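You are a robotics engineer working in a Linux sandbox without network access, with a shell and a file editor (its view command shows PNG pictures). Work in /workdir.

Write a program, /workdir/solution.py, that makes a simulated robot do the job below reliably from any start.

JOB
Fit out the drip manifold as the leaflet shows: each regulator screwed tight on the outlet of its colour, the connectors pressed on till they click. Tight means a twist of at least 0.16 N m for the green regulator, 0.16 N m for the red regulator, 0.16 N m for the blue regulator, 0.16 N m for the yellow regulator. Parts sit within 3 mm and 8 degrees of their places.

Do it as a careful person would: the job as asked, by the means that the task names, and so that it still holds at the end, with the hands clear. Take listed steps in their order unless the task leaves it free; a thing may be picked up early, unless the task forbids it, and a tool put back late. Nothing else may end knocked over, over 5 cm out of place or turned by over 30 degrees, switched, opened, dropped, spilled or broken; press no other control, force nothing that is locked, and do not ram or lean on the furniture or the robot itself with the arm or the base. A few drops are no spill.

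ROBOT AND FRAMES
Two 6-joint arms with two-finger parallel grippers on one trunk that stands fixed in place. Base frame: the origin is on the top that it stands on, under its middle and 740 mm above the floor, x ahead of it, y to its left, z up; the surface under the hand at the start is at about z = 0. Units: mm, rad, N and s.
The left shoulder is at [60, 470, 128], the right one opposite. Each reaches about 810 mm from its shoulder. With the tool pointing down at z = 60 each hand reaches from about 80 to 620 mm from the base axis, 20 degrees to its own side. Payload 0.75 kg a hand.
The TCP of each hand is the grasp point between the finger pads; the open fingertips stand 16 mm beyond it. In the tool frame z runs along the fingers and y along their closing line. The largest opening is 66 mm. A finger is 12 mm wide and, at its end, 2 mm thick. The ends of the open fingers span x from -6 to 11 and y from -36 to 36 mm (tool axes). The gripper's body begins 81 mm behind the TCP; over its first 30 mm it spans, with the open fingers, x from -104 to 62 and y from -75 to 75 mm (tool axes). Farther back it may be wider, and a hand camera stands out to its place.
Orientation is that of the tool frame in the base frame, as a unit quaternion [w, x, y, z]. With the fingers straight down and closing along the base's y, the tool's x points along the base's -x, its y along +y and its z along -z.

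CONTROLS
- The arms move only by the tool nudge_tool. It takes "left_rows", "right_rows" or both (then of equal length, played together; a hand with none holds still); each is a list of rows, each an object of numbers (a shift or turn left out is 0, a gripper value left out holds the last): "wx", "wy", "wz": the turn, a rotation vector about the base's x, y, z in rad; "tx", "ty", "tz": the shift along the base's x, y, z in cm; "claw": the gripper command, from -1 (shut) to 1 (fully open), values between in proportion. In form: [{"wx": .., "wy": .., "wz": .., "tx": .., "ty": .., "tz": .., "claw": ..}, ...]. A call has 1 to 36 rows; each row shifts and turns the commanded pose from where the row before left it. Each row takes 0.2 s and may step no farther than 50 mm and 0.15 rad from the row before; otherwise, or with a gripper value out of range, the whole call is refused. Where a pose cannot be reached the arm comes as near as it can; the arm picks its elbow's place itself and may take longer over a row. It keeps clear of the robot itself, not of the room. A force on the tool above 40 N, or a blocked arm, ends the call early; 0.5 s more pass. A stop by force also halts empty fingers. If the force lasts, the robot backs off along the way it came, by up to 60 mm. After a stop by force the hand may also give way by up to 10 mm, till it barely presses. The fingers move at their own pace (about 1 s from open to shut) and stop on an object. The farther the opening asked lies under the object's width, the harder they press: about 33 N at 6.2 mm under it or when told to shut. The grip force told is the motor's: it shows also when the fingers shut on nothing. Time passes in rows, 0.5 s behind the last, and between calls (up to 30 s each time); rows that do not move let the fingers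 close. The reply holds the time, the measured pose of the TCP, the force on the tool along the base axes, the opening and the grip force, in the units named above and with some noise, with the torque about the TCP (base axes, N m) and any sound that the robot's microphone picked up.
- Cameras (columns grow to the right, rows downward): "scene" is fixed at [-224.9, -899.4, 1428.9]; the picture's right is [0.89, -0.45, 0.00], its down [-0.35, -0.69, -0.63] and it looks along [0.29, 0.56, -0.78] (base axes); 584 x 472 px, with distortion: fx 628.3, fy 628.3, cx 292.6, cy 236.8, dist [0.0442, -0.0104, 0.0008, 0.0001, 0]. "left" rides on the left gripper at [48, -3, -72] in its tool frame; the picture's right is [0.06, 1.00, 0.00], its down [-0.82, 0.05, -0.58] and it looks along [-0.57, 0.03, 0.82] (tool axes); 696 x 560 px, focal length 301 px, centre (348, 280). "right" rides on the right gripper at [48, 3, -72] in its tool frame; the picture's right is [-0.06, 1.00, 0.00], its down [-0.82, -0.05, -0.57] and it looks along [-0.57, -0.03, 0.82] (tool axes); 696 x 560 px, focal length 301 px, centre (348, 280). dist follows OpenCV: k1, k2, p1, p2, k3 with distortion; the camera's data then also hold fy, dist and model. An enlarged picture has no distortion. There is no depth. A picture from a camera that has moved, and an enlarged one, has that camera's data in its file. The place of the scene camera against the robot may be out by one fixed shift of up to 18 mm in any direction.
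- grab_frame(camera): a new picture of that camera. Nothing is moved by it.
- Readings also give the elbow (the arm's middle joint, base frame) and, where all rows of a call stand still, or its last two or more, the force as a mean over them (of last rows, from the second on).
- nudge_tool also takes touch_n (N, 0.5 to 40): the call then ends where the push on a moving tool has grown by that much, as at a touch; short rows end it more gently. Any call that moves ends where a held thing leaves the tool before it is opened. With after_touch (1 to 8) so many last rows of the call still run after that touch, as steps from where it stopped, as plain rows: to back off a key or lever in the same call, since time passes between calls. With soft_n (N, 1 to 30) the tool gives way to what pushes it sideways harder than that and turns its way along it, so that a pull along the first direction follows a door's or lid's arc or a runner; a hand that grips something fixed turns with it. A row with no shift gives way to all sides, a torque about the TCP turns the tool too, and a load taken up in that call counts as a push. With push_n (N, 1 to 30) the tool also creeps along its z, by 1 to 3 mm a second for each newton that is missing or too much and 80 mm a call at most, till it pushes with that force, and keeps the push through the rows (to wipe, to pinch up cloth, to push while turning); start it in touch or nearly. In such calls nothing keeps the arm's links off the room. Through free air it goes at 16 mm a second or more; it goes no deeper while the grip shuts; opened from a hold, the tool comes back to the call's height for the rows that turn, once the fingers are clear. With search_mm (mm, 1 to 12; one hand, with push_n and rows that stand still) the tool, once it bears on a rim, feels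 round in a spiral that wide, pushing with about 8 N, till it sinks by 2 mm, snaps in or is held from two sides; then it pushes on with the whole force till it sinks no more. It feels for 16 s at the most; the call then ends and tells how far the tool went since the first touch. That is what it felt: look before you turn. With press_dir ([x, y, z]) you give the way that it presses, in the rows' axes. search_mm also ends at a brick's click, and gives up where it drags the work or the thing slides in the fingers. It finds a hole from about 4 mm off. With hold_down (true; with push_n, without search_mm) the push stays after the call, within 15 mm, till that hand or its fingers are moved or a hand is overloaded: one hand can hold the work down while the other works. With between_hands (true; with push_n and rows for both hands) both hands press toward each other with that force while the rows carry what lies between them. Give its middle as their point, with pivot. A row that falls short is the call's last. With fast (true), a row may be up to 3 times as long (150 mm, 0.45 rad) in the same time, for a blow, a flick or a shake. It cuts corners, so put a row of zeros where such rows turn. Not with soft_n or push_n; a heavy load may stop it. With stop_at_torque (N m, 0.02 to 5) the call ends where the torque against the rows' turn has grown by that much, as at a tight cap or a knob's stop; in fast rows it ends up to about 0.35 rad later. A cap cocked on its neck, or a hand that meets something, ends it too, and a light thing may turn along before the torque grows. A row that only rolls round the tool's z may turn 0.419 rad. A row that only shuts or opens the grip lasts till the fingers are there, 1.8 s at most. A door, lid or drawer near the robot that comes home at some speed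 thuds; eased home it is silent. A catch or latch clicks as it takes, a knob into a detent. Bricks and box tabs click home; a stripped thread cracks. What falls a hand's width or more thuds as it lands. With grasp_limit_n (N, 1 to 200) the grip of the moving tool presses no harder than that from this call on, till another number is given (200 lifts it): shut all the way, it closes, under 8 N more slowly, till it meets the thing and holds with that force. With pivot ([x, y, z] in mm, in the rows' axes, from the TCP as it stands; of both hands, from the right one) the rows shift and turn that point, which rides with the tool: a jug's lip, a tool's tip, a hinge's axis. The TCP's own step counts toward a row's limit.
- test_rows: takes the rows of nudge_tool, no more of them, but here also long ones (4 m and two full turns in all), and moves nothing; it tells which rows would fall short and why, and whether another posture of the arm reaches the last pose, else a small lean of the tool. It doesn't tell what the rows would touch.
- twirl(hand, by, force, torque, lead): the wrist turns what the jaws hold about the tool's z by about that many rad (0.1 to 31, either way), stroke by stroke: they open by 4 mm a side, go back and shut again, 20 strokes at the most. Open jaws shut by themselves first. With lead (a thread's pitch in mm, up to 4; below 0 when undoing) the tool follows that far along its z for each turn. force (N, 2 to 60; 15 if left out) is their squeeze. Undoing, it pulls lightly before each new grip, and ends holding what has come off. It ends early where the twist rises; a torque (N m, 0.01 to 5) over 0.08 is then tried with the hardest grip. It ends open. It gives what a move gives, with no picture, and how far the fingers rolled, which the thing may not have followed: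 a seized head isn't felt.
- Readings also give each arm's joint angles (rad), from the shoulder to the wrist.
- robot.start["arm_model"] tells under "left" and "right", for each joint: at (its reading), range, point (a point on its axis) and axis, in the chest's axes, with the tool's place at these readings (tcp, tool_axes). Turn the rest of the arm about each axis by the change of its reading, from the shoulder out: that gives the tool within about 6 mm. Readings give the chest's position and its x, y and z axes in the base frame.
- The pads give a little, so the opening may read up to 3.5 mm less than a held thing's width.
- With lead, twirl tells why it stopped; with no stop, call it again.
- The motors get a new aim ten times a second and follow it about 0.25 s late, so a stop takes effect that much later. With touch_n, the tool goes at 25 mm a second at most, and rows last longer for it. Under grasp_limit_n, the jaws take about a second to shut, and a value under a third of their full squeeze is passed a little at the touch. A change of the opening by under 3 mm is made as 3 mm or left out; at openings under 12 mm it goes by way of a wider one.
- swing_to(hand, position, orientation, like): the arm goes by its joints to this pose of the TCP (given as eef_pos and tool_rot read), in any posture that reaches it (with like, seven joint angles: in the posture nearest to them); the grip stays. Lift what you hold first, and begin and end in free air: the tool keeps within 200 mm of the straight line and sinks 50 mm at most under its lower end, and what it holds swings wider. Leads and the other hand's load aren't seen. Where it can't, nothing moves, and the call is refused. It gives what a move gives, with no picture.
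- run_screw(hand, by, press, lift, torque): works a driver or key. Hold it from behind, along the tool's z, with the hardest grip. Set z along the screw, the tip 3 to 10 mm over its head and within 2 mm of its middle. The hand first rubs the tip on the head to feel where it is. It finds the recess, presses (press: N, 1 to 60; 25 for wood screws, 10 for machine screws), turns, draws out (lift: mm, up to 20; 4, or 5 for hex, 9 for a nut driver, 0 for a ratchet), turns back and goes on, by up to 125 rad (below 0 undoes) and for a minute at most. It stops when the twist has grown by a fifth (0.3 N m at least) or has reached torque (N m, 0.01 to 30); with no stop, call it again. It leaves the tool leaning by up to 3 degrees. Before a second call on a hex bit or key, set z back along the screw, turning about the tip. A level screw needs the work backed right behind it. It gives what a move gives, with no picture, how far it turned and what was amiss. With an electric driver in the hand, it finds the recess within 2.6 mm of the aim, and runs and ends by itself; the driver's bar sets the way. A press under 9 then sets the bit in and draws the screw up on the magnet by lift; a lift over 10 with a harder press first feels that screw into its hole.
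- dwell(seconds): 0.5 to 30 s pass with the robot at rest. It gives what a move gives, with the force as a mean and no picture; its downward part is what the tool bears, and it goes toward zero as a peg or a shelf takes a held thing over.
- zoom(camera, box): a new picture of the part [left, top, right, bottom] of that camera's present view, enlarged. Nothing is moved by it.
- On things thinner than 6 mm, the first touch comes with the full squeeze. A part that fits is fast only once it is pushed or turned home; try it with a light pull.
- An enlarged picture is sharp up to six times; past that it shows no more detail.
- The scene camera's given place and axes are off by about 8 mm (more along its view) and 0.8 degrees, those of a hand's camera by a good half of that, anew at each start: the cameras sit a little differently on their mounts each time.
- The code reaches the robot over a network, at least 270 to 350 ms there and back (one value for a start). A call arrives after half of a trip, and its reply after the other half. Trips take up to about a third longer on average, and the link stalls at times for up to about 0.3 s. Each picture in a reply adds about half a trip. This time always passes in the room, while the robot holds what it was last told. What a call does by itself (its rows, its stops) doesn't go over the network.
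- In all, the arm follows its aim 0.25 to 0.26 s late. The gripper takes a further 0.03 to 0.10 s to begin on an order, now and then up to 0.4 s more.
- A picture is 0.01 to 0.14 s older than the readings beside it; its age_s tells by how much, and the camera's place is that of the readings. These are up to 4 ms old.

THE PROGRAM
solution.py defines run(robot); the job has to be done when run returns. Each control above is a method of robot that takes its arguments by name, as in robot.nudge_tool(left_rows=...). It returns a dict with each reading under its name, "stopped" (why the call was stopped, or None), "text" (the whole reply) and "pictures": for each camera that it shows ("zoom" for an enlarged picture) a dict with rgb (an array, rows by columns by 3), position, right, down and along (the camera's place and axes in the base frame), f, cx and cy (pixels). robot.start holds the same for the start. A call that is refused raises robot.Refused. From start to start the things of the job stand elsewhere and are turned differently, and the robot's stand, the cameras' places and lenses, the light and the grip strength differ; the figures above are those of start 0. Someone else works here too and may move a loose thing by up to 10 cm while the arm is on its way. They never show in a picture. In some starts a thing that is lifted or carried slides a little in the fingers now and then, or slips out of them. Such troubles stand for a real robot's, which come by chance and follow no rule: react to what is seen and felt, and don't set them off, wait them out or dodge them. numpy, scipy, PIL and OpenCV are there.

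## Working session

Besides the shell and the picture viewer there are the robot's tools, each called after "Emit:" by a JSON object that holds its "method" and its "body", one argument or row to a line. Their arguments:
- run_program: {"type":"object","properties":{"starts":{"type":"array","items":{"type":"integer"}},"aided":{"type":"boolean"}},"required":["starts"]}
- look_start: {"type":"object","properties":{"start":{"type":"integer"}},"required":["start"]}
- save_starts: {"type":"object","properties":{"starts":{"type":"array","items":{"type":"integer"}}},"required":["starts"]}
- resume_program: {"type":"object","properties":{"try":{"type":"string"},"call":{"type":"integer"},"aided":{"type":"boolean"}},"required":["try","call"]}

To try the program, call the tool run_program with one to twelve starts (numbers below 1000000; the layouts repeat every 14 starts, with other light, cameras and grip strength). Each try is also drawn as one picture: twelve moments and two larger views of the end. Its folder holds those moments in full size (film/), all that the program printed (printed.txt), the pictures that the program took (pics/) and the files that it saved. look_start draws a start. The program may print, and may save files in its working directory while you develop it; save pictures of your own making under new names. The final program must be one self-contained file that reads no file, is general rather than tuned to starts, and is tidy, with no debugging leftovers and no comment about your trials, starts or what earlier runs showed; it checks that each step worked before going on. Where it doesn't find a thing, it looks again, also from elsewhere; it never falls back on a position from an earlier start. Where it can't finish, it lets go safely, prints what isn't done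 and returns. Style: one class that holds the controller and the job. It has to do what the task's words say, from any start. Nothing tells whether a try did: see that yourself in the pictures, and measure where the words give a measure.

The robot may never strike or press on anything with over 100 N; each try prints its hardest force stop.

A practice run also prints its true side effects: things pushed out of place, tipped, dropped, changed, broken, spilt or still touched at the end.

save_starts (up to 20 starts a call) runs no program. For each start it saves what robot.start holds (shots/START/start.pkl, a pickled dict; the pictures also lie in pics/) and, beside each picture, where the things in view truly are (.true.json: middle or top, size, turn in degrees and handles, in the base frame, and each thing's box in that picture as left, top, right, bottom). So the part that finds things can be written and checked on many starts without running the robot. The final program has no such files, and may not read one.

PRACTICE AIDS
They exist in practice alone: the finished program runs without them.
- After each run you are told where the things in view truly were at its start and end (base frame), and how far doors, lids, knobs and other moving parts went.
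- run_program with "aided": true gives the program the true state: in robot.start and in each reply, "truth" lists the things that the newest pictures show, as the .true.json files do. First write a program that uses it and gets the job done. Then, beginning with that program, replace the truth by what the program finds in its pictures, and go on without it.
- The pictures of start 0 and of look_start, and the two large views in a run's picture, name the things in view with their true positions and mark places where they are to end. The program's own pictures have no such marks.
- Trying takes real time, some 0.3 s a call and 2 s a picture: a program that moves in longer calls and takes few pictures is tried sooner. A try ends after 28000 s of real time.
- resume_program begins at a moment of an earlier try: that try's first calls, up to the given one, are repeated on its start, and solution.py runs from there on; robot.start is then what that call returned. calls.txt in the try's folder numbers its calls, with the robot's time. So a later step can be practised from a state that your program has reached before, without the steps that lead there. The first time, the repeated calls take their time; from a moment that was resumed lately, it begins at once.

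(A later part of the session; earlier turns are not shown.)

```bash
cd /workdir; cat src/c_est.py
```

```text
class Unfinished(Exception):
    """A step could not be done."""


class Mishap(Exception):
    """A step went wrong, and may be tried again."""


class ManifoldFitter:
    def __init__(self, robot):
        self.robot = robot
        self.now = robot.start
        self.chest = np.array(robot.start["chest position"])
        self.state, self.cov = np.zeros(0), np.zeros((0, 0))
        self.arms = {hand: self.new_arm(hand) for hand in HANDS}
        self.manifold = self.new_thing("manifold")
        self.parts = [self.new_thing(kind, KINDS[kind].colour or colour)
                      for kind in KINDS for colour in COLOURS]
        self.outlet_colours = []

    # ---- the estimate: arms, cameras and things ----

    def new_unknowns(self, spread):
        first = len(self.state)
        self.state = np.r_[self.state, np.zeros(len(spread))]
        self.cov = np.pad(self.cov, (0, len(spread)))
        self.cov[first:, first:] = np.diag(np.square(spread))
        return slice(first, len(self.state))

    def new_arm(self, hand):
        position, rot, _ = self.reading(hand)
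        picture = self.now["pictures"][hand]
        lens = np.array([47.5, -2.9 * HANDS[hand], -72.0])
        return Record(slot=self.new_unknowns(ARM_SPREAD), model=self.now["arm_model"][hand],
                      lens=lens, lens_axes=rot.T @ self.picture_axes(picture),
                      lens_bias=picture["position"] - position - rot @ lens,
                      last_view=(position, rot), wood=np.array([217.0, 167.0, 111.0]), held=None)

    def new_thing(self, kind, colour=None):
        return Record(kind=kind, colour=colour, shape=SHAPES.get(kind), slot=self.new_unknowns([1.0] * 6),
                      axes=EYE, hand=None, known=False, outlet=None, match=0.0, shown=0.0)

    def reading(self, hand):
        rot = Rotation.from_quat(np.roll(self.now[hand + "_tool_rot"], -1)).as_matrix()
        return np.array(self.now[hand + "_eef_pos"]), rot, np.array(self.now[hand + "_joint angles"])[JOINTS]

    def gap(self, hand):
        return self.now[hand + "_finger_gap"]

    @staticmethod
    def picture_axes(picture):
        return Rotation.from_matrix(np.c_[picture["right"], picture["down"], picture["along"]]).as_matrix()

    def bend(self, hand, chain):
        """The motion that takes the tool from where it is read to where it truly is."""
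        errors = self.state[self.arms[hand].slot]
        levers = np.cross(chain.points[4] - chain.points[1:3], -UP) / 400
        levers = (levers * chain.axes[1:3]).sum(1)
        angles = errors[OFFSETS] + np.r_[0, errors[SAG] * levers, 0, 0, 0]
        rot, shift = EYE, errors[STAND] + errors[SLACK][:3]
        for point, axis, angle in zip(chain.points, chain.axes, angles):
            step = turn(axis * angle)
            rot, shift = rot @ step, shift + rot @ (point - step @ point)
        step = turn(errors[SLACK][3:])
        tcp = rot @ chain.tcp + shift
        return step @ rot, step @ (shift - tcp) + tcp, levers

    def tool(self, hand, reading=None):
        """The tool's true pose, with its twist for each unknown."""
        arm = self.arms[hand]
        position, rot, joints = reading or self.reading(hand)
        chain = forward(arm.model, joints, self.chest)
        bend, shift, levers = self.bend(hand, chain)
        origin = bend @ position + shift
        turns = np.r_[np.cross(chain.points, chain.axes).T, chain.axes.T]
        free = twists(origin, EYE)
        rates = np.zeros((6, len(self.state)))
        rates[:, arm.slot] = np.c_[turns, turns[:, 1:3] * levers, free[:, :3], free, np.zeros((6, 6))]
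        return Record(origin=origin, axes=bend @ rot, rates=rates)

    def camera(self, view):
        arm, tool = self.arms[view.hand], self.tool(view.hand, view.reading)
        mount = self.state[arm.slot][MOUNT]
        eye = tool.origin + tool.axes @ (arm.lens + mount[:3])
        rates = tool.rates.copy()
        rates[:, arm.slot][:, MOUNT] = twists(eye, tool.axes)
        return Record(eye=eye, axes=tool.axes @ turn(mount[3:]) @ arm.lens_axes, f=view.f,
                      centre=view.centre, rates=rates, tool=tool)

    def pose(self, thing, tool=None):
        """A thing's pose, with its twist for each unknown; that of a held one rides on the tool."""
        if thing.hand:
            frame = tool or self.tool(thing.hand)
        else:
            frame = Record(origin=np.zeros(3), axes=EYE, rates=np.zeros((6, len(self.state))))
        values = self.state[thing.slot]
        origin = frame.origin + frame.axes @ values[:3]
        rates = frame.rates.copy()
        rates[:, thing.slot] = twists(origin, frame.axes)
        return Record(origin=origin, axes=frame.axes @ turn(values[3:]) @ thing.axes, rates=rates)

    def put(self, thing, origin, axes, spread, hand=None):
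        """Believe a thing to be at this pose, in the room or in a hand; spread is in that frame."""
        if hand:
            tool = self.tool(hand)
            origin, axes = (origin - tool.origin) @ tool.axes, tool.axes.T @ axes
        self.state[thing.slot] = np.r_[origin, 0, 0, 0]
        self.cov[thing.slot] = self.cov[:, thing.slot] = 0
        thing.axes, thing.hand, thing.known = axes, hand, True
        self.doubt(thing, spread)

    def doubt(self, thing, spread):
        self.cov[thing.slot, thing.slot] += np.diag(np.square(spread))

    def fade_slack(self, view):
        arm = self.arms[view.hand]
        position, rot, _ = view.reading
        keep = np.exp(-0.05 - length(position - arm.last_view[0]) / 120
                      - length(rotvec(rot @ arm.last_view[1].T)))
        arm.last_view = position, rot
        slack = np.arange(len(self.state))[arm.slot][SLACK]
        self.state[slack] *= keep
        self.cov[slack] *= keep
        self.cov[:, slack] *= keep
        self.cov[slack, slack] += (1 - keep ** 2) * ARM_SPREAD[SLACK] ** 2

    def correct(self, prior, terms, scales):
        """One robust Gauss-Newton step from the prior on these terms; gives the covariance."""
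        step = np.zeros(len(self.state))
        for scale in scales:
            information, pull = np.zeros_like(self.cov), np.zeros_like(step)
            for term in terms:
                residual = term.offsets - term.shifts @ (term.rates @ step)
                weighted = term.shifts.T * term.weights / (1 + (residual / scale) ** 2) ** 2
                information += term.rates.T @ (weighted @ term.shifts) @ term.rates
                pull += term.rates.T @ (weighted @ term.offsets)
            cov = np.linalg.solve(np.eye(len(step)) + self.cov @ information, self.cov)
            step = cov @ (pull + information @ (self.state - prior)) + prior - self.state
        self.state = self.state + step
        return (cov + cov.T) / 2

    def outlet(self, index):
        """The origin of an outlet."""
        manifold = self.pose(self.manifold)
        return manifold.origin + manifold.axes @ OUTLETS[index]

    def solids(self, tool=None, hand=None):
        """The round things that stand about, or are in this hand, each with its pose."""
        solids = [Record(thing=part, shape=part.shape, **vars(self.pose(part, tool)))
                  for part in self.parts if part.known and part.hand in (None, hand)]
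        if self.manifold.known:
            solids += [Record(thing=self.manifold, shape=SHAPES["outlet"], origin=self.outlet(index),
                              axes=self.pose(self.manifold).axes) for index in range(len(OUTLETS))]
        return solids

    # ---- looking ----

    def picture(self, hand, at=None, zoom=2.0):
        """A picture of the hand's camera, enlarged round a point if one is given."""
        arm = self.arms[hand]
        if at is None:
            picture = self.robot.grab_frame(camera=hand)["pictures"][hand]
        else:
            wide = self.robot.start["pictures"][hand]
            size = np.array(wide["rgb"].shape[1::-1])
            whole = Record(hand=hand, reading=None, f=wide["f"], centre=size / 2)
            half = size / 2 / zoom
            middle = np.clip(project(self.camera(whole), at)[0], half, size - half)
            box = [int(value) for value in np.r_[middle - half, middle + half]]
            picture = self.robot.zoom(camera=hand, box=box)["pictures"]["zoom"]
        rot = self.picture_axes(picture) @ arm.lens_axes.T
        position = picture["position"] - arm.lens_bias - rot @ arm.lens
        rgb = np.ascontiguousarray(picture["rgb"][..., :3])
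        wood = wood_colour(rgb) if at is None else None
        if wood is not None:
            arm.wood = wood
        view = Record(hand=hand, reading=(position, rot, self.reading(hand)[2]), gap=self.gap(hand),
                      rgb=rgb, image=opponent_colours(rgb), f=picture["f"], maps=None, masks=None,
                      centre=np.array([picture["cx"], picture["cy"]]) - 0.5,
                      size=np.array(rgb.shape[1::-1]), scale=min(1.0, 300 / picture["f"]))
        return view

    def maps(self, view):
        if view.maps is None:
            view.maps = edge_directions(view.image, view.scale)
        return view.maps

    def masks(self, view):
        if view.masks is None:
            view.masks = colour_masks(view.rgb, self.arms[view.hand].wood)
        return view.masks

    def contours(self, view, things):
        """The edges of these things that the picture ought to show, in each thing's own frame."""
        camera = self.camera(view)
        tool, solids, contours = camera.tool, self.solids(camera.tool, view.hand), []
        for solid in solids:
            middle, depth = project(camera, solid.origin + solid.axes[:, 2] * solid.shape.height / 2)
            solid.pixel, solid.span = middle, camera.f * (0.6 * solid.shape.height + 20) / depth
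            solid.shown = depth > 30 and (abs(middle - view.size / 2) < view.size / 2 + 2 * solid.span).all()
            solid.step = 2.5 * depth / camera.f
        for solid in solids:
            if not solid.shown or not any(solid.thing is thing for thing in things):
                continue
            pose = self.pose(solid.thing, tool)
            points, tangents = outline(solid.shape, (camera.eye - solid.origin) @ solid.axes, solid.step)
            offset = (solid.origin - pose.origin) @ pose.axes
            points = points + offset
            if solid.thing.hand and solid.thing.kind == "collar":
                across = tool.axes[:, 1] @ pose.axes
                points -= np.outer(points @ across, across) * np.clip(1 - view.gap / (2 * solid.shape.radius), 0, 0.3)
            if solid.thing is self.manifold:
                points, tangents = map(np.concatenate, zip((points, tangents), label_edges(offset)))
            world = pose.origin + points @ pose.axes.T
            shown = (abs(project(camera, world)[0] - view.size / 2) < view.size / 2 - 6).all(1)
            shown &= ~behind_fingers((world - tool.origin) @ tool.axes, (camera.eye - tool.origin) @ tool.axes,
                                     view.gap, -0.5 if solid.thing.hand else 1.2)
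            if self.manifold.known:
                frame = self.pose(self.manifold)
                shown &= ~behind_pipe((world - frame.origin) @ frame.axes, (camera.eye - frame.origin) @ frame.axes)
            for other in solids:
                if other.shown and length(other.pixel - solid.pixel) < other.span + 2 * solid.span:
                    shown[shown] = ~behind_shape(other.shape, (world[shown] - other.origin) @ other.axes,
                                                 (camera.eye - other.origin) @ other.axes)
            if shown.sum() >= 20:
                contours.append(Record(thing=solid.thing, points=points[shown], tangents=tangents[shown],
                                       shown=shown.mean()))
        return contours

    def finger_contour(self, view):
        camera = self.camera(view)
        points, tangents = finger_edges(view.gap)
        pixels = project(camera, camera.tool.origin + points @ camera.tool.axes.T)[0]
        shown = (abs(pixels - view.size / 2) < view.size / 2 - 6).all(1)
        return Record(thing=None, points=points[shown], tangents=tangents[shown])

    def edge_term(self, camera, contour):
        """Where a contour falls in the picture, and how the unknowns move it."""
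        pose = self.pose(contour.thing, camera.tool) if contour.thing else camera.tool
        points = pose.origin + contour.points @ pose.axes.T
        pixels, normals, shifts = edge_normals(camera, points, contour.tangents @ pose.axes.T)
        per_mm = camera.f / project(camera, points.mean(0))[1]
        weight = min(1, 40 / len(points)) / (0.4 ** 2 + (0.2 * per_mm) ** 2)
        return Record(pixels=pixels, normals=normals, shifts=shifts, rates=pose.rates - camera.rates,
                      per_mm=per_mm, weights=np.full(len(points), weight))

    def fit_roughly(self, view, contours, prior):
        """Lay each contour on the edges as a whole, as far as it is uncertain."""
        camera, terms = self.camera(view), []
        for contour in contours:
            term = self.edge_term(camera, contour)
            variance = ((term.shifts @ (term.rates @ self.cov @ term.rates.T)) * term.shifts).sum(1)
            radius = np.clip((3 * np.sqrt(variance.max()) + term.per_mm) * view.scale, 3, 36)
            pixels = (term.pixels + 0.5) * view.scale - 0.5
            shift, _ = best_shift(self.maps(view), pixels, term.normals, radius)
            term.offsets = term.normals @ shift / view.scale
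            term.weights = term.weights / 10
            terms.append(term)
        self.correct(prior, terms, np.array([60, 20, 10, 5]) / view.scale)

    def fit_finely(self, view, contours, prior, radii):
        """Draw each point of the contours to its nearest edge; note how well each then matches."""
        for radius in np.array(radii) / np.sqrt(view.scale):
            camera, before = self.camera(view), self.state
            terms = [self.edge_term(camera, contour) for contour in contours]
            for term in terms:
                term.offsets, term.distinct = nearest_edges(view.image, term.pixels, term.normals, radius)
                term.weights = term.weights * term.distinct
            cov = self.correct(prior, terms, [radius, radius / 2, radius / 2.5])
        for contour, term in zip(contours, terms):
            residual = term.offsets - term.shifts @ (term.rates @ (self.state - before))
            rough = 0.27 if contour.thing and contour.thing.kind in RIBBED else 0.15
            contour.match = (term.distinct * (abs(residual) < 0.5 + rough * term.per_mm)).mean()
        return cov

    def fit(self, view, things):
        """Correct the estimate by these things' edges; a thing that doesn't match is left out."""
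        self.fade_slack(view)
        prior, fingers = self.state, []
        if not self.arms[view.hand].held and view.gap > 15:
            fingers = [contour for contour in [self.finger_contour(view)] if len(contour.points) > 30]
        for thing in things:
            thing.match, thing.shown = 0.0, 0.0
        contours = self.contours(view, things)
        if contours:
            self.fit_roughly(view, contours, prior)
        contours = self.contours(view, things) + fingers
        if contours:
            self.fit_finely(view, contours, prior, (6, 4.5, 3.5, 3))
        good = [contour for contour in contours if contour.match > GOOD_MATCH]
        if good:
            self.cov = self.fit_finely(view, good, prior, (3, 2.5))
        else:
            self.state = prior
        for contour in contours:
            if contour.thing:
                contour.thing.match = max(contour.thing.match, contour.match)
                contour.thing.shown = max(contour.thing.shown, contour.shown)
        return contours

    def look(self, hand, at=None, zoom=2.0):
        view = self.picture(hand, at, zoom)
        self.fit(view, [self.manifold] + self.parts)
        return view

    def calibrate_mount(self, view):
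        """Find the camera's place on the hand from the fingers, which it sees."""
        arm, contour, prior = self.arms[view.hand], self.finger_contour(view), self.state
        light = np.log(view.image[..., 0] + 20)
        term = self.edge_term(self.camera(view), contour)
        slopes = (term.shifts @ term.rates)[:, arm.slot][:, MOUNT][:, :3]
        shifts = np.mgrid[-12:13, -12:13, -16:17].reshape(3, -1).T
        across = (shifts @ slopes.T)[..., None] * term.normals + term.pixels
        contrast = abs(sample(light, across + 2 * term.normals) - sample(light, across - 2 * term.normals))
        self.state = prior.copy()
        self.state[arm.slot][MOUNT][:3] += shifts[np.minimum(contrast, 0.7).mean(1).argmax()]
        cov = self.fit_finely(view, [contour], prior, (12, 8, 6, 4, 3))
        self.state, self.cov = (self.state, cov) if contour.match > 0.7 else (prior, self.cov)
        return contour.match > 0.7

    def find_labels(self, view):
        """The four coloured labels in a row, in order along it: (colour, middle, hull) each."""
        camera, height, found = self.camera(view), BOARD + OUTLETS[0, 2] + LABEL[2], []
        for colour in COLOURS:
            for hull, _ in blobs(self.masks(view)[colour]):
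                middle, short, long = footprint(camera, hull, height)
                if 12 < short < 29 and 48 < long < 74:
                    found.append(Record(colour=colour, middle=middle))
        for first in found:
            for last in found:
                if 195 < length(first.middle - last.middle) < 285:
                    places = np.linspace(first.middle, last.middle, 4)
                    row = [min(found, key=lambda label: length(label.middle - place)) for place in places]
                    if len({label.colour for label in row}) == 4 and all(
                            length(label.middle - place) < 15 for label, place in zip(row, places)):
                        yield row

    def find_marks(self, view):
        """The manifold's labels and coloured rings in the picture, and the pose that they suggest."""
        camera = self.camera(view)
        for row in self.find_labels(view):
            along = unit(row[0].middle - row[-1].middle)
            axes = np.c_[np.cross(along, UP), along, UP]
            marks = []
            for label, outlet in zip(row, OUTLETS):
                marks.append((outlet + LABEL, label.middle))
                for hull, _ in blobs(self.masks(view)[label.colour]):
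                    middle, short, long = footprint(camera, hull, BOARD + outlet[2] + 6)
                    if 15 < short and 27 < long < 52 and length((middle - label.middle + axes @ LABEL)[:2]) < 25:
                        marks.append((outlet + 6 * UP, middle))
            if len(marks) >= 6:
                points, places = np.repeat(marks, 2, axis=0).transpose(1, 0, 2)
                origin = np.mean([label.middle for label in row], axis=0) - axes @ LABEL
                return Record(view=view, thing=self.manifold, points=points, pixels=project(camera, places)[0],
                              tangents=np.tile(EYE[:2], (len(marks), 1)), origin=np.r_[origin[:2], BOARD],
                              axes=axes, colours=[label.colour for label in row])
        return None

    def fit_marks(self, sightings):
        """Place the manifold and correct both arms by all sightings of its marks at once."""
        self.put(self.manifold, sightings[0].origin, sightings[0].axes, [60, 60, 0.01, 1e-4, 1e-4, 0.5])
        self.outlet_colours = sightings[0].colours
        prior = self.state
        for scale in (200, 100, 50, 20, 10, 10):
            terms = [self.edge_term(self.camera(marks.view), marks) for marks in sightings]
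            for term, marks in zip(terms, sightings):
                term.offsets = ((marks.pixels - term.pixels) * term.normals).sum(1)
                term.weights[:] = (3 * term.per_mm) ** -2
            cov = self.correct(prior, terms, [2 * scale, scale])
        self.cov = cov

    def unexplained(self, view):
        """Where the picture shows neither the fingers nor any known thing."""
        camera = self.camera(view)
        tool, free = camera.tool, np.ones(view.size[::-1], np.uint8)
        ring = np.c_[np.cos(np.arange(12) * np.pi / 6), np.sin(np.arange(12) * np.pi / 6), np.zeros(12)]
        hulls = [solid.origin + np.concatenate([ring * (r + 2.5) + UP * z for r, z in solid.shape.rows[:, :2]]) @ solid.axes.T
                 for solid in self.solids(tool, view.hand)]
        frame = self.pose(self.manifold)
        for low, high in (((-62, -180, 0), (48, 180, 20)), ((-22, -200, 20), (22, 200, 60))):
            box = np.array([(x, y, z) for x, y, z in np.array(np.meshgrid(*zip(low, high))).reshape(3, -1).T])
            hulls.append(frame.origin + box @ frame.axes.T)
        for side in (1, -1):
            corners = np.array([(10, -1, 17), (-3, -1, 17), (10, 3, 17), (-26, 4, -45), (19, 4, -40), (19, 30, -40)])
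            hulls.append(tool.origin + ((corners + [0, view.gap / 2, 0]) * [1, side, 1]) @ tool.axes.T)
        for hull in hulls:
            pixels, depth = project(camera, hull)
            if depth.min() > 5:
                cv2.fillConvexPoly(free, cv2.convexHull(np.round(pixels).astype(np.int32)), 0)
        return free > 0

    def ground(self, view, place, radius):
        """The height of what a thing stands on: the board's where wood shows round it."""
        angles = np.linspace(0, 2 * np.pi, 24)
        ring = np.c_[place[0] + radius * np.cos(angles), place[1] + radius * np.sin(angles), 0 * angles + BOARD / 2]
        wood = sample(self.masks(view)["wood"].astype(np.float32), project(self.camera(view), ring[None])[0])
        return BOARD if wood.mean() > 0.35 else 0.0

    def missing(self):
        return [part for part in self.parts if not part.known and part.outlet is None]

    def find_parts(self, view):
        """Try the picture's unexplained patches of colour for the parts whose places aren't known."""
        for kind in ("regulator", "connector", "collar", "strainer"):
            height, size = KINDS[kind].patch
            for colour in sorted({part.colour for part in self.missing() if part.kind == kind}):
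                camera = self.camera(view)
                for hull, _ in blobs(self.masks(view)[colour] & self.unexplained(view)):
                    place, short, long = footprint(camera, hull, BOARD + height)
                    missing = [part for part in self.missing() if (part.kind, part.colour) == (kind, colour)]
                    if not missing or not (0.5 * size < short and long < 2 * size and 60 < place[0] < 540):
                        continue
                    part = missing[0]
                    before = self.state.copy(), self.cov.copy()
                    floor = self.ground(view, place, part.shape.radius + 12)
                    place = cast(camera, project(camera, place[None])[0], floor + height)[0]
                    self.put(part, np.r_[place[:2], floor], EYE, [4, 4, 0.05, 0.001, 0.001, 0.001])
                    self.fit(view, [part])
                    if part.match < FOUND_MATCH:
                        self.state, self.cov = before
                        part.known = False
```

```bash
cd /workdir; cat src/d_move.py
```

```text
    # ---- moving ----

    def call(self, control, **arguments):
        """Use a control; tells why it stopped short, if it did."""
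        self.now = getattr(self.robot, control)(**arguments)
        return self.now["stopped"]

    def aim(self, hand, origin, axes):
        """What the arm has to read for the tool truly to be at this pose."""
        joints = self.reading(hand)[2]
        for _ in range(30):
            chain = forward(self.arms[hand].model, joints, self.chest)
            bend, shift, _ = self.bend(hand, chain)
            position, rot = (origin - shift) @ bend, bend.T @ axes
            error = np.r_[(position - chain.tcp) / 200, rotvec(rot @ chain.rot.T)]
            if length(error) < 1e-3:
                break
            rates = np.r_[np.cross(chain.axes, chain.tcp - chain.points).T / 200, chain.axes.T]
            step = np.linalg.solve(rates.T @ rates + 0.002 * np.eye(6), rates.T @ error)
            joints = joints + step * min(1, 0.4 / abs(step).max())
        return position, rot

    def stretch(self, hand, origin, axes):
        """How far the wrist would be from the shoulder."""
        position, rot = self.aim(hand, origin, axes)
        return length(position - WRIST * rot[:, 2] - self.chest - self.arms[hand].model["point"][1])

    def play(self, hand, rows, **options):
        for first in range(0, len(rows), 36):
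            if self.call("nudge_tool", **{hand + "_rows": rows[first:first + 36]}, **options):
                raise Mishap(self.now["stopped"])

    def glide(self, hand, poses, pace=30.0, opening=None):
        """Move the tool through these true poses, by so many mm a row."""
        position, rot, _ = self.reading(hand)
        rows = []
        for origin, axes in poses:
            goal, goal_rot = self.aim(hand, origin, axes)
            shift, spin = goal - position, rotvec(goal_rot @ rot.T)
            count = int(max(length(shift) / pace, length(spin) / 0.14)) + 1
            rows += [row(shift / count, spin / count)] * count
            position, rot = goal, goal_rot
        if opening is not None:
            rows[0] = dict(rows[0], claw=claw(opening))
        self.play(hand, rows)

    def roll(self, hand, angle):
        """Turn the wrist's last joint to this reading."""
        _, _, joints = self.reading(hand)
        spin = forward(self.arms[hand].model, joints, self.chest).axes[-1] * (angle - joints[-1])
        count = int(length(spin) / 0.14) + 1
        self.play(hand, [row(np.zeros(3), spin / count)] * count)

    def set_opening(self, hand, opening, **options):
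        self.call("nudge_tool", **{hand + "_rows": [{"claw": claw(opening)}]}, **options)

    def miss(self, hand, point, goal):
        """From a point that rides on the tool to its goal."""
        tool = self.tool(hand)
        return goal - tool.origin - tool.axes @ point

    def push(self, hand):
        return self.now[hand + "_contact_force"][2]

    def sink(self, hand, point, goal, axes, step):
        """Bring a point on the tool straight over its goal and a step down.

        It never goes up, for the joints have play and the tool would jump.
        """
        above = -self.miss(hand, point, goal)[2]
        step = np.clip(step, 0, max(above + 0.5, 0))
        self.glide(hand, [(goal + UP * (above - step) - axes @ point, axes)], max(3, step / 3))

    def close_in(self, hand, point, goal, axes, aside):
        """Sink toward the goal till the point is just over it, and no farther off than aside."""
        for _ in range(8):
            miss = self.miss(hand, point, goal)
            if length(miss[:2]) < aside and miss[2] > -8:
                return
            self.sink(hand, point, goal, axes, 0.4 * (-miss[2] - 1))

    def lower(self, hand, point, goal, axes, step=5.0):
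        """Sink the point to its goal, or till the tool bears on something; tells how far it is short."""
        free = [self.push(hand)]
        for _ in range(16):
            above = -self.miss(hand, point, goal)[2]
            if above < 0.7 or self.push(hand) > max(np.median(free), 0) + TOUCH:
                break
            free.append(self.push(hand))
            self.sink(hand, point, goal, axes, step)
        return -self.miss(hand, point, goal)[2]

    def rise(self, hand, height):
        """Go straight up till the TCP is at about this height."""
        tool = self.tool(hand)
        for extra in (10, 3):
            if self.tool(hand).origin[2] < height - 6:
                self.glide(hand, [(np.r_[tool.origin[:2], height + extra], tool.axes)], 15)

    def obstacles(self, but=None):
        """Upright cylinders (x, y, radius, top) round all that stands on the table."""
        cylinders = [(*self.chest[:2], 50.0, 70.0)]
        for solid in self.solids():
            if solid.thing is not but:
                tilt = length(solid.axes[:2, 2])
                for height in np.linspace(0, solid.shape.height, 2 + int(4 * tilt)):
                    centre = solid.origin + solid.axes[:, 2] * height
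                    cylinders.append((*centre[:2], solid.shape.radius, centre[2] + solid.shape.radius * tilt))
        if self.manifold.known:
            frame = self.pose(self.manifold)
            for y in np.linspace(-170, 170, 18):
                for x, radius, top in ((0, 24, 62), (-45, 17, 19), (30, 17, 19)):
                    centre = frame.origin + frame.axes @ [x, y, top]
                    cylinders.append((*centre[:2], radius, centre[2]))
        return np.array(cylinders)

    def clearance(self, origin, axes, opening, but=None):
        """How far the gripper would stay from everything, there and on its way down to there."""
        points = [(x, side * (opening / 2 + 2 + 0.46 * up), TIP - up) for side in (1, -1)
                  for up in (0, 10, 20, 35, 50, 70) for x in (-2 - 0.37 * up, 3, 9 + 0.19 * up)]
        points += [(x, y, -81) for x in (-25, 10, 45) for y in np.linspace(-75, 75, 7)]
        points += [(x, y, -81) for x in (-104, -65, 62) for y in (-30, 0, 30)]
        points = origin + np.array(points) @ axes.T
        cylinders = np.r_[self.obstacles(but), [(*self.chest[:2], 35.0, 1000.0)]]
        aside = np.linalg.norm(points[:, None, :2] - cylinders[:, :2], axis=2) - cylinders[:, 2]
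        return np.maximum(aside, points[:, 2:] - cylinders[:, 3]).min()

    def best_yaw(self, hand, place, point, opening, but=None):
        """The tool's orientation, pointing down, with the most room for a point on it at this place."""
        def merit(yaw):
            return min(self.clearance(place - downward(yaw) @ point, downward(yaw), opening, but), 20) - 3 * abs(yaw)
        return downward(max(np.radians(np.arange(-105, 61, 15)) * HANDS[hand], key=merit))

    def overhang(self, hand):
        """How far the fingers, or what they hold, reach below the TCP."""
        held = self.arms[hand].held
        return max(TIP, self.tool(hand).origin[2] - self.pose(held).origin[2] if held else 0)

    def travel(self, hand, origin, axes, opening=None):
        """Go up, across above all that is in the way, and down to this pose."""
        here = self.tool(hand)
        cylinders, way = self.obstacles(), origin[:2] - here.origin[:2]
        along = np.clip((cylinders[:, :2] - here.origin[:2]) @ way / max(way @ way, 1), 0, 1)
        aside = np.linalg.norm(here.origin[:2] + along[:, None] * way - cylinders[:, :2], axis=1) - cylinders[:, 2]
        top = max(BOARD + SHAPES["regulator"].height, (cylinders[:, 3] - 1.5 * np.maximum(aside - 45, 0)).max())
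        height = top + self.overhang(hand) + 22
        self.rise(hand, height)
        above = np.r_[origin[:2], max(origin[2], height)]
        self.glide(hand, [(above, axes)], 30 if self.arms[hand].held else 45, opening)
        if above[2] > origin[2] + 3:
            self.glide(hand, [(origin, axes)], 15)

    def park(self, hand):
        place = np.array([230.0, 380.0 * HANDS[hand], 220.0])
        if length(self.tool(hand).origin - place) > 60:
            self.travel(hand, place, downward(0))

    def make_room(self, hand):
        self.park(OTHER[hand])

    def go_and_look(self, hand, x, y, z, yaw):
        """Take the hand to a viewpoint, given for the left one and mirrored for the right."""
        self.make_room(hand)
        self.travel(hand, np.array([x, y * HANDS[hand], z], float), downward(yaw * HANDS[hand]), 66)
        return self.picture(hand)

    def take_stock(self, view):
        """Fit all that the picture shows, forget loose parts that are gone, and find them anew."""
        self.fit(view, [self.manifold] + self.parts)
        for part in self.parts:
            if part.outlet is None and not part.hand and part.shown > 0.4 and part.match < 0.25:
                part.known = False
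        self.find_parts(view)

    def survey(self):
        """Calibrate both arms on the manifold, and find the parts."""
        sightings = []
        for hand in HANDS:
            calibrated, found = False, 0
            for viewpoint in MANIFOLD_VIEWS:
                view = self.go_and_look(hand, *viewpoint)
                calibrated = calibrated or self.calibrate_mount(view)
                marks = self.find_marks(view)
                if marks and (not sightings or marks.colours == sightings[0].colours):
                    sightings.append(marks)
                    found += 1
                if found == 3:
                    break
            if not (found and calibrated):
                raise Unfinished("the %s hand's camera doesn't find the manifold" % hand)
        self.fit_marks(sightings)
        for marks in sightings:
            self.fit(marks.view, [self.manifold])
        for hand in reversed(HANDS):
            for viewpoint in TABLE_VIEWS[:3]:
                self.take_stock(self.go_and_look(hand, *viewpoint))
```

```bash
cd /workdir; cat src/e_job.py; cat src/z_dev.py src/full.py src/exp.py; cat dev/build.sh dev/off.py dev/sub.py dev/lg.sh
```

```text
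    # ---- handling ----

    def grip_point(self, part):
        """Where the part's foot is in the tool's frame when it is held."""
        kind = KINDS[part.kind]
        return np.array([kind.offset, 0, TIP + kind.tips])

    def middle(self, part, share=0.5):
        pose = self.pose(part)
        return pose.origin + pose.axes[:, 2] * share * part.shape.height

    def reach(self, hand, part, foot):
        """The arm's stretch with the part held a little above this place."""
        return self.stretch(hand, foot + 25 * UP - downward(0) @ self.grip_point(part), downward(0))

    def pick(self, hand, part):
        kind, point = KINDS[part.kind], self.grip_point(part)
        opening, over = kind.width + 22, UP * (part.shape.height - kind.tips)
        self.make_room(hand)
        for _ in range(3):
            foot = self.pose(part).origin
            axes = self.best_yaw(hand, foot, point, opening, part)
            self.travel(hand, foot + over + 32 * UP - axes @ point, axes, opening)
            self.doubt(part, [2, 2, 0, 0, 0, 0])
            self.take_stock(self.picture(hand))
            if part.match < GOOD_MATCH or length(self.pose(part).origin - foot) > 15:
                part.known = part.known and part.match > GOOD_MATCH
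                raise Mishap("the %s isn't where it was" % part.kind)
            if self.clearance(foot - axes @ point, axes, opening, part) > 8:
                break
        self.sink(hand, point, self.pose(part).origin + over + 12 * UP, axes, 40)
        self.doubt(part, [0.5, 0.5, 0, 0, 0, 0])
        self.look(hand, self.middle(part))
        if part.match < GOOD_MATCH:
            raise Mishap("the %s isn't where it was" % part.kind)
        foot = self.pose(part).origin
        self.close_in(hand, point, foot + over, axes, 3)
        if over[2] > 15:
            self.lower(hand, point, foot + 10 * UP, axes, 12)
        self.close_in(hand, point, foot, axes, 1.0)
        if self.lower(hand, point, foot, axes) > 3:
            raise Mishap("the fingers don't get down to the %s" % part.kind)
        pose = self.pose(part)
        self.set_opening(hand, kind.shut, grasp_limit_n=kind.squeeze)
        if not -4.5 < self.gap(hand) - kind.width < 4:
            part.known = False
            raise Mishap("the fingers don't hold the %s" % part.kind)
        tool = self.tool(hand)
        centred = pose.origin - tool.axes[:, 1] * ((pose.origin - tool.origin) @ tool.axes[:, 1])
        self.put(part, centred, pose.axes, [1, 0.7, 1, 0.02, 0.03, 0.001], hand)
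        self.arms[hand].held = part

    def check_hold(self, hand, doubt):
        """See how the held part sits in the fingers now."""
        part = self.arms[hand].held
        view = self.picture(hand, self.middle(part, 0.25))
        before = self.state, self.cov.copy()
        for factor in (doubt, 3, 8):
            self.state, self.cov = before[0], before[1].copy()
            self.doubt(part, factor * np.array([0.7, 0.2, 0.7, 0.005, 0.02, 0]))
            self.fit(view, [self.manifold] + self.parts)
            if part.match > GOOD_MATCH:
                return
        raise Mishap("the %s isn't in the fingers as it was" % part.kind)

    def carried(self, hand, axes):
        """The held part's foot in the tool's frame, and the nearest orientation that stands it upright."""
        part, tool = self.arms[hand].held, self.tool(hand)
        pose = self.pose(part)
        return self.state[part.slot][:3].copy(), between(axes @ tool.axes.T @ pose.axes[:, 2], UP) @ axes

    def line_up(self, hand, goal, axes, aside):
        """Bring the held part's foot just over the goal, which each look may correct."""
        point, axes = self.carried(hand, axes)
        self.travel(hand, goal() + 30 * UP - axes @ point, axes)
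        self.check_hold(hand, 1.5)
        point, axes = self.carried(hand, axes)
        self.sink(hand, point, goal() + 12 * UP, axes, 40)
        self.check_hold(hand, 0.5)
        point, axes = self.carried(hand, axes)
        self.close_in(hand, point, goal(), axes, aside)
        return point, axes

    def release(self, hand):
        """Count the held part as standing where it is."""
        part = self.arms[hand].held
        pose = self.pose(part)
        self.arms[hand].held = None
        self.put(part, pose.origin, pose.axes, [1, 1, 1.5, 0.03, 0.03, 0.001])

    def withdraw(self, hand, part):
        """Open the fingers, lift them off the part and look at it."""
        self.set_opening(hand, KINDS[part.kind].width + 24)
        self.rise(hand, self.middle(part, 1)[2] + TIP + 15)
        self.look(hand, self.middle(part))

    def free_spot(self):
        """A place that both hands reach, with room for them."""
        spots = [np.array([x, y, 0.0]) for x in (140, 115) for y in (0, 30, -30, 60, -60)]
        return max(spots, key=lambda spot: min(self.clearance(spot + 20 * UP, downward(0), 30), 30) - abs(spot[1]) / 20
                   + spot[0] / 20)

    def set_down(self, hand, place):
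        part = self.arms[hand].held
        axes = self.best_yaw(hand, place, self.grip_point(part), KINDS[part.kind].width + 24)
        point, axes = self.line_up(hand, lambda: place, axes, 4)
        self.lower(hand, point, place - UP, axes, 4)
        self.release(hand)
        self.put(part, np.r_[self.pose(part).origin[:2], place[2]], EYE, [1.5, 1.5, 0.5, 0.001, 0.001, 0.001])
        self.withdraw(hand, part)

    def offset(self, part, index):
        """How far a part is beside its outlet's axis and above its seat, and its tilt."""
        pose = self.pose(part)
        offset = pose.origin - self.outlet(index)
        return length(offset[:2]), offset[2] - KINDS[part.kind].seat, np.arccos(min(1, pose.axes[2, 2]))

    def is_tight(self, hand):
        """Grip hard and try to turn on: what is tight resists with more than the twist asked for."""
        self.set_opening(hand, 0, grasp_limit_n=200)
        rows = [row(np.zeros(3), 0.03 * self.reading(hand)[1][:, 2])] * 12
        before = self.reading(hand)[2][-1]
        stopped = self.call("nudge_tool", **{hand + "_rows": rows}, stop_at_torque=PROOF_TWIST)
        self.log('proof', before - self.reading(hand)[2][-1], self.now[hand + '_ft_torque'], self.now[hand + '_finger_force'])
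        return "torque" in (stopped or "")

    def screw(self, hand, part, index):
        """Turn a regulator that stands on its thread till it is tight."""
        point, roll, tight = self.grip_point(part), self.reading(hand)[2][-1], False
        for _ in range(7):
            stopped = self.call("twirl", hand=hand, by=8.0, force=20, torque=TWIST, lead=PITCH)
            self.doubt(self.manifold, [0.5, 0.5, 0, 0, 0, 0.003])
            self.doubt(part, [1, 1, 2, 0.02, 0.02, 0])
            self.look(hand, self.middle(part))
            self.log('twirl', stopped, self.now['fingers rolled'], np.array(self.offset(part, index)), self.miss(hand, point, self.pose(part).origin),
                     self.tool(hand).axes[:2, 2] * 57.3, self.gap(hand), self.reading(hand)[2][-1])
            tool, foot = self.tool(hand), self.pose(part).origin
            axes = between(tool.axes[:, 2], -UP) @ tool.axes
            for _ in range(3):
                if length(self.miss(hand, point, foot)[:2]) > 1.2:
                    self.sink(hand, point, foot, axes, 0)
            tight = bool(stopped) and self.is_tight(hand)
            if tight:
                break
        self.withdraw(hand, part)
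        self.roll(hand, roll)
        return tight

    def press(self, hand):
        """Push the held connector home; tells whether it clicked."""
        for force in (26, 30, 30):
            self.call("nudge_tool", **{hand + "_rows": [row(np.zeros(3), np.zeros(3))] * 8}, push_n=force)
            self.log('press', force, self.pose(self.arms[hand].held).origin[2] - 69, self.now[hand + '_contact_force'], self.gap(hand))
            if self.now.get("heard"):
                return True
        return False

    def mount(self, hand, index):
        """Put the held part on an outlet and make it fast."""
        part = self.arms[hand].held
        kind = KINDS[part.kind]
        point, axes = self.line_up(hand, lambda: self.outlet(index) + kind.mouth * UP, downward(0), 0.8)
        short = self.lower(hand, point, self.outlet(index) + kind.rest * UP, axes)
        self.log('lowered', short, self.miss(hand, point, self.outlet(index)))
        fast = part.kind != "connector" or self.press(hand)
        self.release(hand)
        if part.kind == "regulator":
            fast = self.screw(hand, part, index)
        else:
            if part.kind == "connector":
                self.put(part, self.outlet(index) + kind.seat * UP, EYE, [1, 1, 2, 0.02, 0.02, 0.001])
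            self.withdraw(hand, part)
        self.log('fast', fast)
        aside, above, tilt = self.offset(part, index)
        self.log('RESULT', part.kind, index, 'aside %.1f above %.1f tilt %.1f match %.2f' % (aside, above, tilt * 57.3, part.match))
        if part.match < GOOD_MATCH or aside > 3 or above > 3 or tilt > 0.14:
            raise Mishap("the %s doesn't sit on its outlet" % part.kind)
        part.outlet = index

    # ---- the job ----

    def candidates(self, kind, index):
        colour = KINDS[kind].colour or self.outlet_colours[index]
        return [part for part in self.parts if (part.kind, part.colour) == (kind, colour) and part.outlet is None]

    def choose(self, kind, index):
        """The part to go on this outlet: one in a hand, or else the nearest; search if none is known."""
        viewpoints = [(hand, viewpoint) for hand in HANDS for viewpoint in TABLE_VIEWS]
        side = self.pose(self.candidates(kind, index)[0]).origin[1]
        for hand, viewpoint in sorted(viewpoints, key=lambda item: -HANDS[item[0]] * side):
            known = [part for part in self.candidates(kind, index) if part.known]
            if known:
                return min(known, key=lambda part: (not part.hand, length(self.pose(part).origin - self.outlet(index))))
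            self.take_stock(self.go_and_look(hand, *viewpoint))
        raise Unfinished("no %s is to be found" % kind)

    def advance(self, part, index):
        """Take a part one step nearer to sitting on its outlet."""
        mouth = self.outlet(index) + KINDS[part.kind].mouth * UP
        if not part.hand:
            foot = self.pose(part).origin
            self.pick(min(HANDS, key=lambda hand: (max(self.reach(hand, part, foot), STRETCH),
                                                   self.reach(hand, part, mouth))), part)
        if self.reach(part.hand, part, mouth) < max(STRETCH, self.reach(OTHER[part.hand], part, mouth)):
            self.mount(part.hand, index)
        else:
            self.set_down(part.hand, self.free_spot())

    def recover(self):
        """After a mishap: see whether a held part is still held, and get the hands clear."""
        for hand, arm in self.arms.items():
            if arm.held:
                try:
                    self.check_hold(hand, 1.5)
                except Mishap:
                    part = arm.held
                    self.release(hand)
                    part.known = False
            if not arm.held:
                self.set_opening(hand, 66)
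                self.rise(hand, 170)

    def fit_outlet(self, kind, index):
        for _ in range(8):
            part = self.choose(kind, index)
            self.save('%s%d_%d' % (kind, index, self.robot.n))
            try:
                self.advance(part, index)
            except Mishap as mishap:
                self.log('MISHAP', mishap)
                self.save('mishap_%d' % self.robot.n)
                self.recover()
            if part.outlet is not None:
                return
        raise Unfinished("the %s doesn't go on" % kind)

    def work(self):
        self.survey()
        order = sorted(range(len(OUTLETS)), key=lambda index: abs(self.outlet(index)[1] - self.chest[1]))
        for kind in KINDS:
            for index in order:
                try:
                    self.fit_outlet(kind, index)
                except Unfinished as reason:
                    print("Not done on the %s outlet: %s." % (self.outlet_colours[index], reason))
        for hand in HANDS:
            self.park(hand)


# ======== development harness ========
import os, pickle, time, sys
np.set_printoptions(precision=2, suppress=True, linewidth=170)
cv2.setNumThreads(1)


LOG = open('log.txt', 'a')


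class Tap:
    def __init__(self, robot):
        self._r = robot; self.start = robot.start; self.Refused = robot.Refused; self.n = 0
        self._f = open('tape.pkl', 'wb'); self._dump('start', {}, robot.start)

    def _dump(self, name, kw, reply):
        slim = dict(reply) if isinstance(reply, dict) else reply
        if isinstance(slim, dict) and 'pictures' in slim:
            slim['pictures'] = {k: {**v, 'rgb': cv2.imencode('.png', v['rgb'], [cv2.IMWRITE_PNG_COMPRESSION, 1])[1]} for k, v in slim['pictures'].items()}
        pickle.dump((name, kw, slim), self._f); self._f.flush()

    def __getattr__(self, name):
        def call(**kw):
            self.n += 1
            try:
                reply = getattr(self._r, name)(**kw)
            except self.Refused as e:
                self._dump(name, kw, str(e)); print('REFUSED', self.n, name, e); raise
            self._dump(name, kw, reply)
            return reply
        return call


class Dev(ManifoldFitter):
    OVERLAY = True
    def __init__(self, robot):
        pickle.dump(robot.start, open('start.pk', 'wb')); super().__init__(Tap(robot))

    def log(self, *a):
        print('[%d %.0f]' % (self.robot.n, self.now['t']), *a, file=LOG, flush=True)

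    def fit(self, view, things):
        t = time.process_time(); contours = super().fit(view, things); t = time.process_time() - t
        if len(things) == 1 and things[0] is not self.manifold:
            self.log('   try', things[0].kind, things[0].colour, '%.2f' % things[0].match, self.pose(things[0]).origin)
        else:
            self.log('  fit', view.hand, ' '.join('%s%.2f' % (c.thing.kind[:3] if c.thing else 'fin', c.match) for c in contours), 'cpu %.2f' % t)
        if self.OVERLAY:
            cam = self.camera(view); im = view.__dict__.setdefault('drawn', view.rgb.copy())
            for c in contours:
                for u in self.edge_term(cam, c).pixels[::2]:
                    cv2.circle(im, tuple(np.round(u * 16).astype(int)), 12, (0, 255, 255) if c.match > GOOD_MATCH else (255, 0, 255), -1, cv2.LINE_AA, 4)
            os.makedirs('ov', exist_ok=True); cv2.imwrite('ov/%04d.jpg' % self.robot.n, im[..., ::-1])
        return contours

    def save(self, name):
        pickle.dump((self.robot.n, {k: v for k, v in vars(self).items() if k != 'robot'}), open(name + '.ck', 'wb'))
        self.log('checkpoint', name)

    @classmethod
    def resume(cls, robot, path):
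        self = cls.__new__(cls); n, d, start = (*pickle.load(open(path, 'rb')), None)[:3]; vars(self).update(d)
        if 'left_eef_pos' in robot.start: self.now = robot.start
        self.robot = Tap(robot); self.robot.n = n; open('first.txt', 'w').write(str(n))
        self.robot.start = pickle.load(open(os.path.dirname(path) + '/start.pk', 'rb')); pickle.dump(self.robot.start, open('start.pk', 'wb'))
        for p in self.parts: p.shape = SHAPES[p.kind]
        for p in self.parts + [self.manifold]: vars(p).setdefault('shown', 0.0)
        for p in self.robot.start['pictures'].values():
            if p['rgb'].ndim < 3: p['rgb'] = cv2.imdecode(p['rgb'], 1)
        return self

    def glide(self, hand, poses, pace=30.0, opening=None):
        a = poses[-1][0] - self.tool(hand).origin
        try:
            super().glide(hand, poses, pace, opening)
        finally:
            tool = self.tool(hand)
            self.log('    glide', hand[0], a, '->', poses[-1][0] - tool.origin, rotvec(poses[-1][1] @ tool.axes.T) * 57.3, 'F', self.now[hand + '_contact_force'], self.now['stopped'] or '')

    def call(self, control, **kw):
        stop = super().call(control, **kw)
        extra = {k: v for k, v in self.now.items() if v and not k.startswith(('left', 'right', 'chest', 'text', 'pictures', 'fingers', 'strokes')) and k != 't'}
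        if extra: self.log('  NOTE', control, extra)
        return stop

    def set_opening(self, hand, opening, **kw):
        super().set_opening(hand, opening, **kw)
        self.log('    grip', hand[0], opening, '->', self.gap(hand), self.now[hand + '_finger_force'])

    def check_hold(self, hand, doubt):
        p = self.arms[hand].held
        try:
            super().check_hold(hand, doubt)
        finally:
            self.log('  hold', self.state[p.slot][:3], (self.tool(hand).axes.T @ self.pose(p).axes)[:2, 2] * 57.3, 'gap', self.gap(hand), '%.2f' % p.match)

    def pick(self, hand, part):
        self.log('PICK', hand, part.kind, part.colour, self.pose(part).origin)
        super().pick(hand, part)
        self.log('  picked', self.state[part.slot][:3], (self.tool(hand).axes.T @ self.pose(part).axes)[:2, 2] * 57.3)

    def mount(self, hand, index):
        self.log('MOUNT', hand, index, self.outlet(index))
        super().mount(hand, index)

    def set_down(self, hand, place):
        self.log('SET DOWN', hand, place)
        super().set_down(hand, place)

    def report(self):
        for h in HANDS: print(h, self.state[self.arms[h].slot] * np.r_[[57.3] * 8, [1] * 6, [57.3] * 3, 1, 1, 1, [57.3] * 3])
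        M = self.pose(self.manifold); print('manifold', M.origin, rotvec(M.axes), self.outlet_colours)
        for p in self.parts: print(p.kind, p.colour, p.known, (self.pose(p).origin - M.origin) @ M.axes + [280, 0, 9], '%.1f' % np.degrees(np.arccos(min(1, self.pose(p).axes[2, 2]))))

    def nearest(self, kind, place, colour=None):
        return min((p for p in self.parts if p.kind == kind and p.known and p.outlet is None and colour in (None, p.colour)), key=lambda p: length(self.pose(p).origin - place))


def run(robot):
    f = Dev(robot)
    try:
        f.work()
    finally:
        print('fitted', sum(p.outlet is not None for p in f.parts))


def run(robot):
    f = Dev.resume(robot, '/workdir/runs/009_start0/tight.ck')
    for p in f.parts:
        if length(f.pose(p).origin[:2] - f.outlet(1)[:2]) < 5:
            p.outlet = 1
    reg = [p for p in f.parts if p.outlet == 1 and p.kind == 'regulator'][0]
    hand = 'left'
    f.set_opening(hand, 0, grasp_limit_n=200)
    for k in range(2):
        before = f.reading(hand)[2][-1]
        stop = f.call("nudge_tool", **{hand + "_rows": [row(np.zeros(3), f.reading(hand)[1][:, 2] * 0.03)] * 12}, stop_at_torque=0.15)
        f.log('proof', stop, before - f.reading(hand)[2][-1], f.now[hand + '_ft_torque'], f.now[hand + '_finger_force'])
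        if stop: break
    f.withdraw(hand, reg); f.log(f.offset(reg, 1)); f.roll(hand, 1.0)
    f.fit_outlet('connector', 1)
    f.fit_outlet('strainer', 2)
    f.fit_outlet('collar', 2)
#!/bin/bash
cd /workdir/src; cat a_head.py b_geom.py c_est.py d_move.py e_job.py z_dev.py ${1:-exp.py} > /workdir/solution.py; python3 -m py_compile /workdir/solution.py && wc -l /workdir/solution.py
"""Offline access: load the controller's code and replay pictures from a tape."""
import pickle, os, sys
sys.path.insert(0, '/workdir/dev')
os.makedirs('/tmp/off', exist_ok=True); os.chdir('/tmp/off')
exec(''.join(open('/workdir/src/' + f).read() for f in ('a_head.py', 'b_geom.py', 'c_est.py', 'd_move.py', 'e_job.py', 'z_dev.py')))
from mont import mont
def tape(d, upto=10**9):
    d = d if d.startswith('/') else '/workdir/runs/' + d
    n = int(open(d + '/first.txt').read()) if os.path.exists(d + '/first.txt') else 0
    f = open(d + '/tape.pkl', 'rb'); out = {}
    while n <= upto:
        try: out[n] = pickle.load(f)
        except EOFError: break
        n += 1
    return out
def decoded(r):
    r = dict(r); r['pictures'] = {k: {**v, 'rgb': cv2.imdecode(v['rgb'], 1) if v['rgb'].ndim < 3 else v['rgb']} for k, v in r.get('pictures', {}).items()}
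    return r
class Fake:
    def __init__(self, start): self.start = start; self.n = 0; self.reply = None
    def grab_frame(self, **k): return self.reply
    zoom = grab_frame
class Off(Dev):
    OVERLAY = False
    def __init__(self, start): ManifoldFitter.__init__(self, Fake(start))
    def log(self, *a):
        if getattr(self, 'verbose', 0): print(*a)
    def view(self, T, n):
        name, kw, r = T[n]
        self.now = next(T[k][2] for k in range(n, -1, -1) if k in T and isinstance(T[k][2], dict) and 'left_eef_pos' in T[k][2])
        self.robot.reply = decoded(r); self.robot.n = n
        return self.picture(kw['camera'], None if name == 'grab_frame' else np.array([280., 0, 60]))
    def draw(self, view, contours, im=None):
        cam = self.camera(view); im = view.rgb.copy() if im is None else im
        for c in contours:
            for u in self.edge_term(cam, c).pixels:
                cv2.circle(im, tuple(np.round(u * 16).astype(int)), 10, (0, 255, 255) if getattr(c, 'match', 1) > GOOD_MATCH else (255, 0, 255), -1, cv2.LINE_AA, 4)
        return im
def load(run, name):
    import glob
    path = glob.glob('/workdir/runs/%s/%s.ck' % (run, name))[0]
    f = Off.__new__(Off); n, d = pickle.load(open(path, 'rb'))[:2]; vars(f).update(d)
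    f.robot = Fake(pickle.load(open(os.path.dirname(path) + '/start.pk', 'rb'))); f.robot.n = n
    for p in f.parts: p.shape = SHAPES[p.kind]
    return f
def pics(T, hand=None):
    return [n for n, (name, kw, r) in T.items() if name in ('grab_frame', 'zoom') and hand in (None, kw['camera'])]
def sub(name, old, new):
    path='/workdir/src/'+name; s=open(path).read(); assert s.count(old)==1,(path,old,s.count(old)); open(path,'w').write(s.replace(old,new))
def swap(name, start, end, new):
    path='/workdir/src/'+name; s=open(path).read(); assert s.count(start)==1,(start,s.count(start)); i=s.index(start); j=s.index(end,i+1) if end else len(s); open(path,'w').write(s[:i]+new+s[j:])
#!/bin/bash
# usage: lg.sh run from to
awk -v a=$2 -v b=$3 '{n=substr($1,2)+0; if ($1 ~ /^\[/ && n>=a && n<=b) print}' /workdir/runs/$1/log.txt | grep -v -E "checkpoint|NOTE [a-z_]* \{'stops so far': '[^']*'\}$" | sed -e 's/  */ /g; s/\[ /[/g; s/ \]/]/g; s/ cpu [0-9.]*//' | cut -c1-${4:-170}
```

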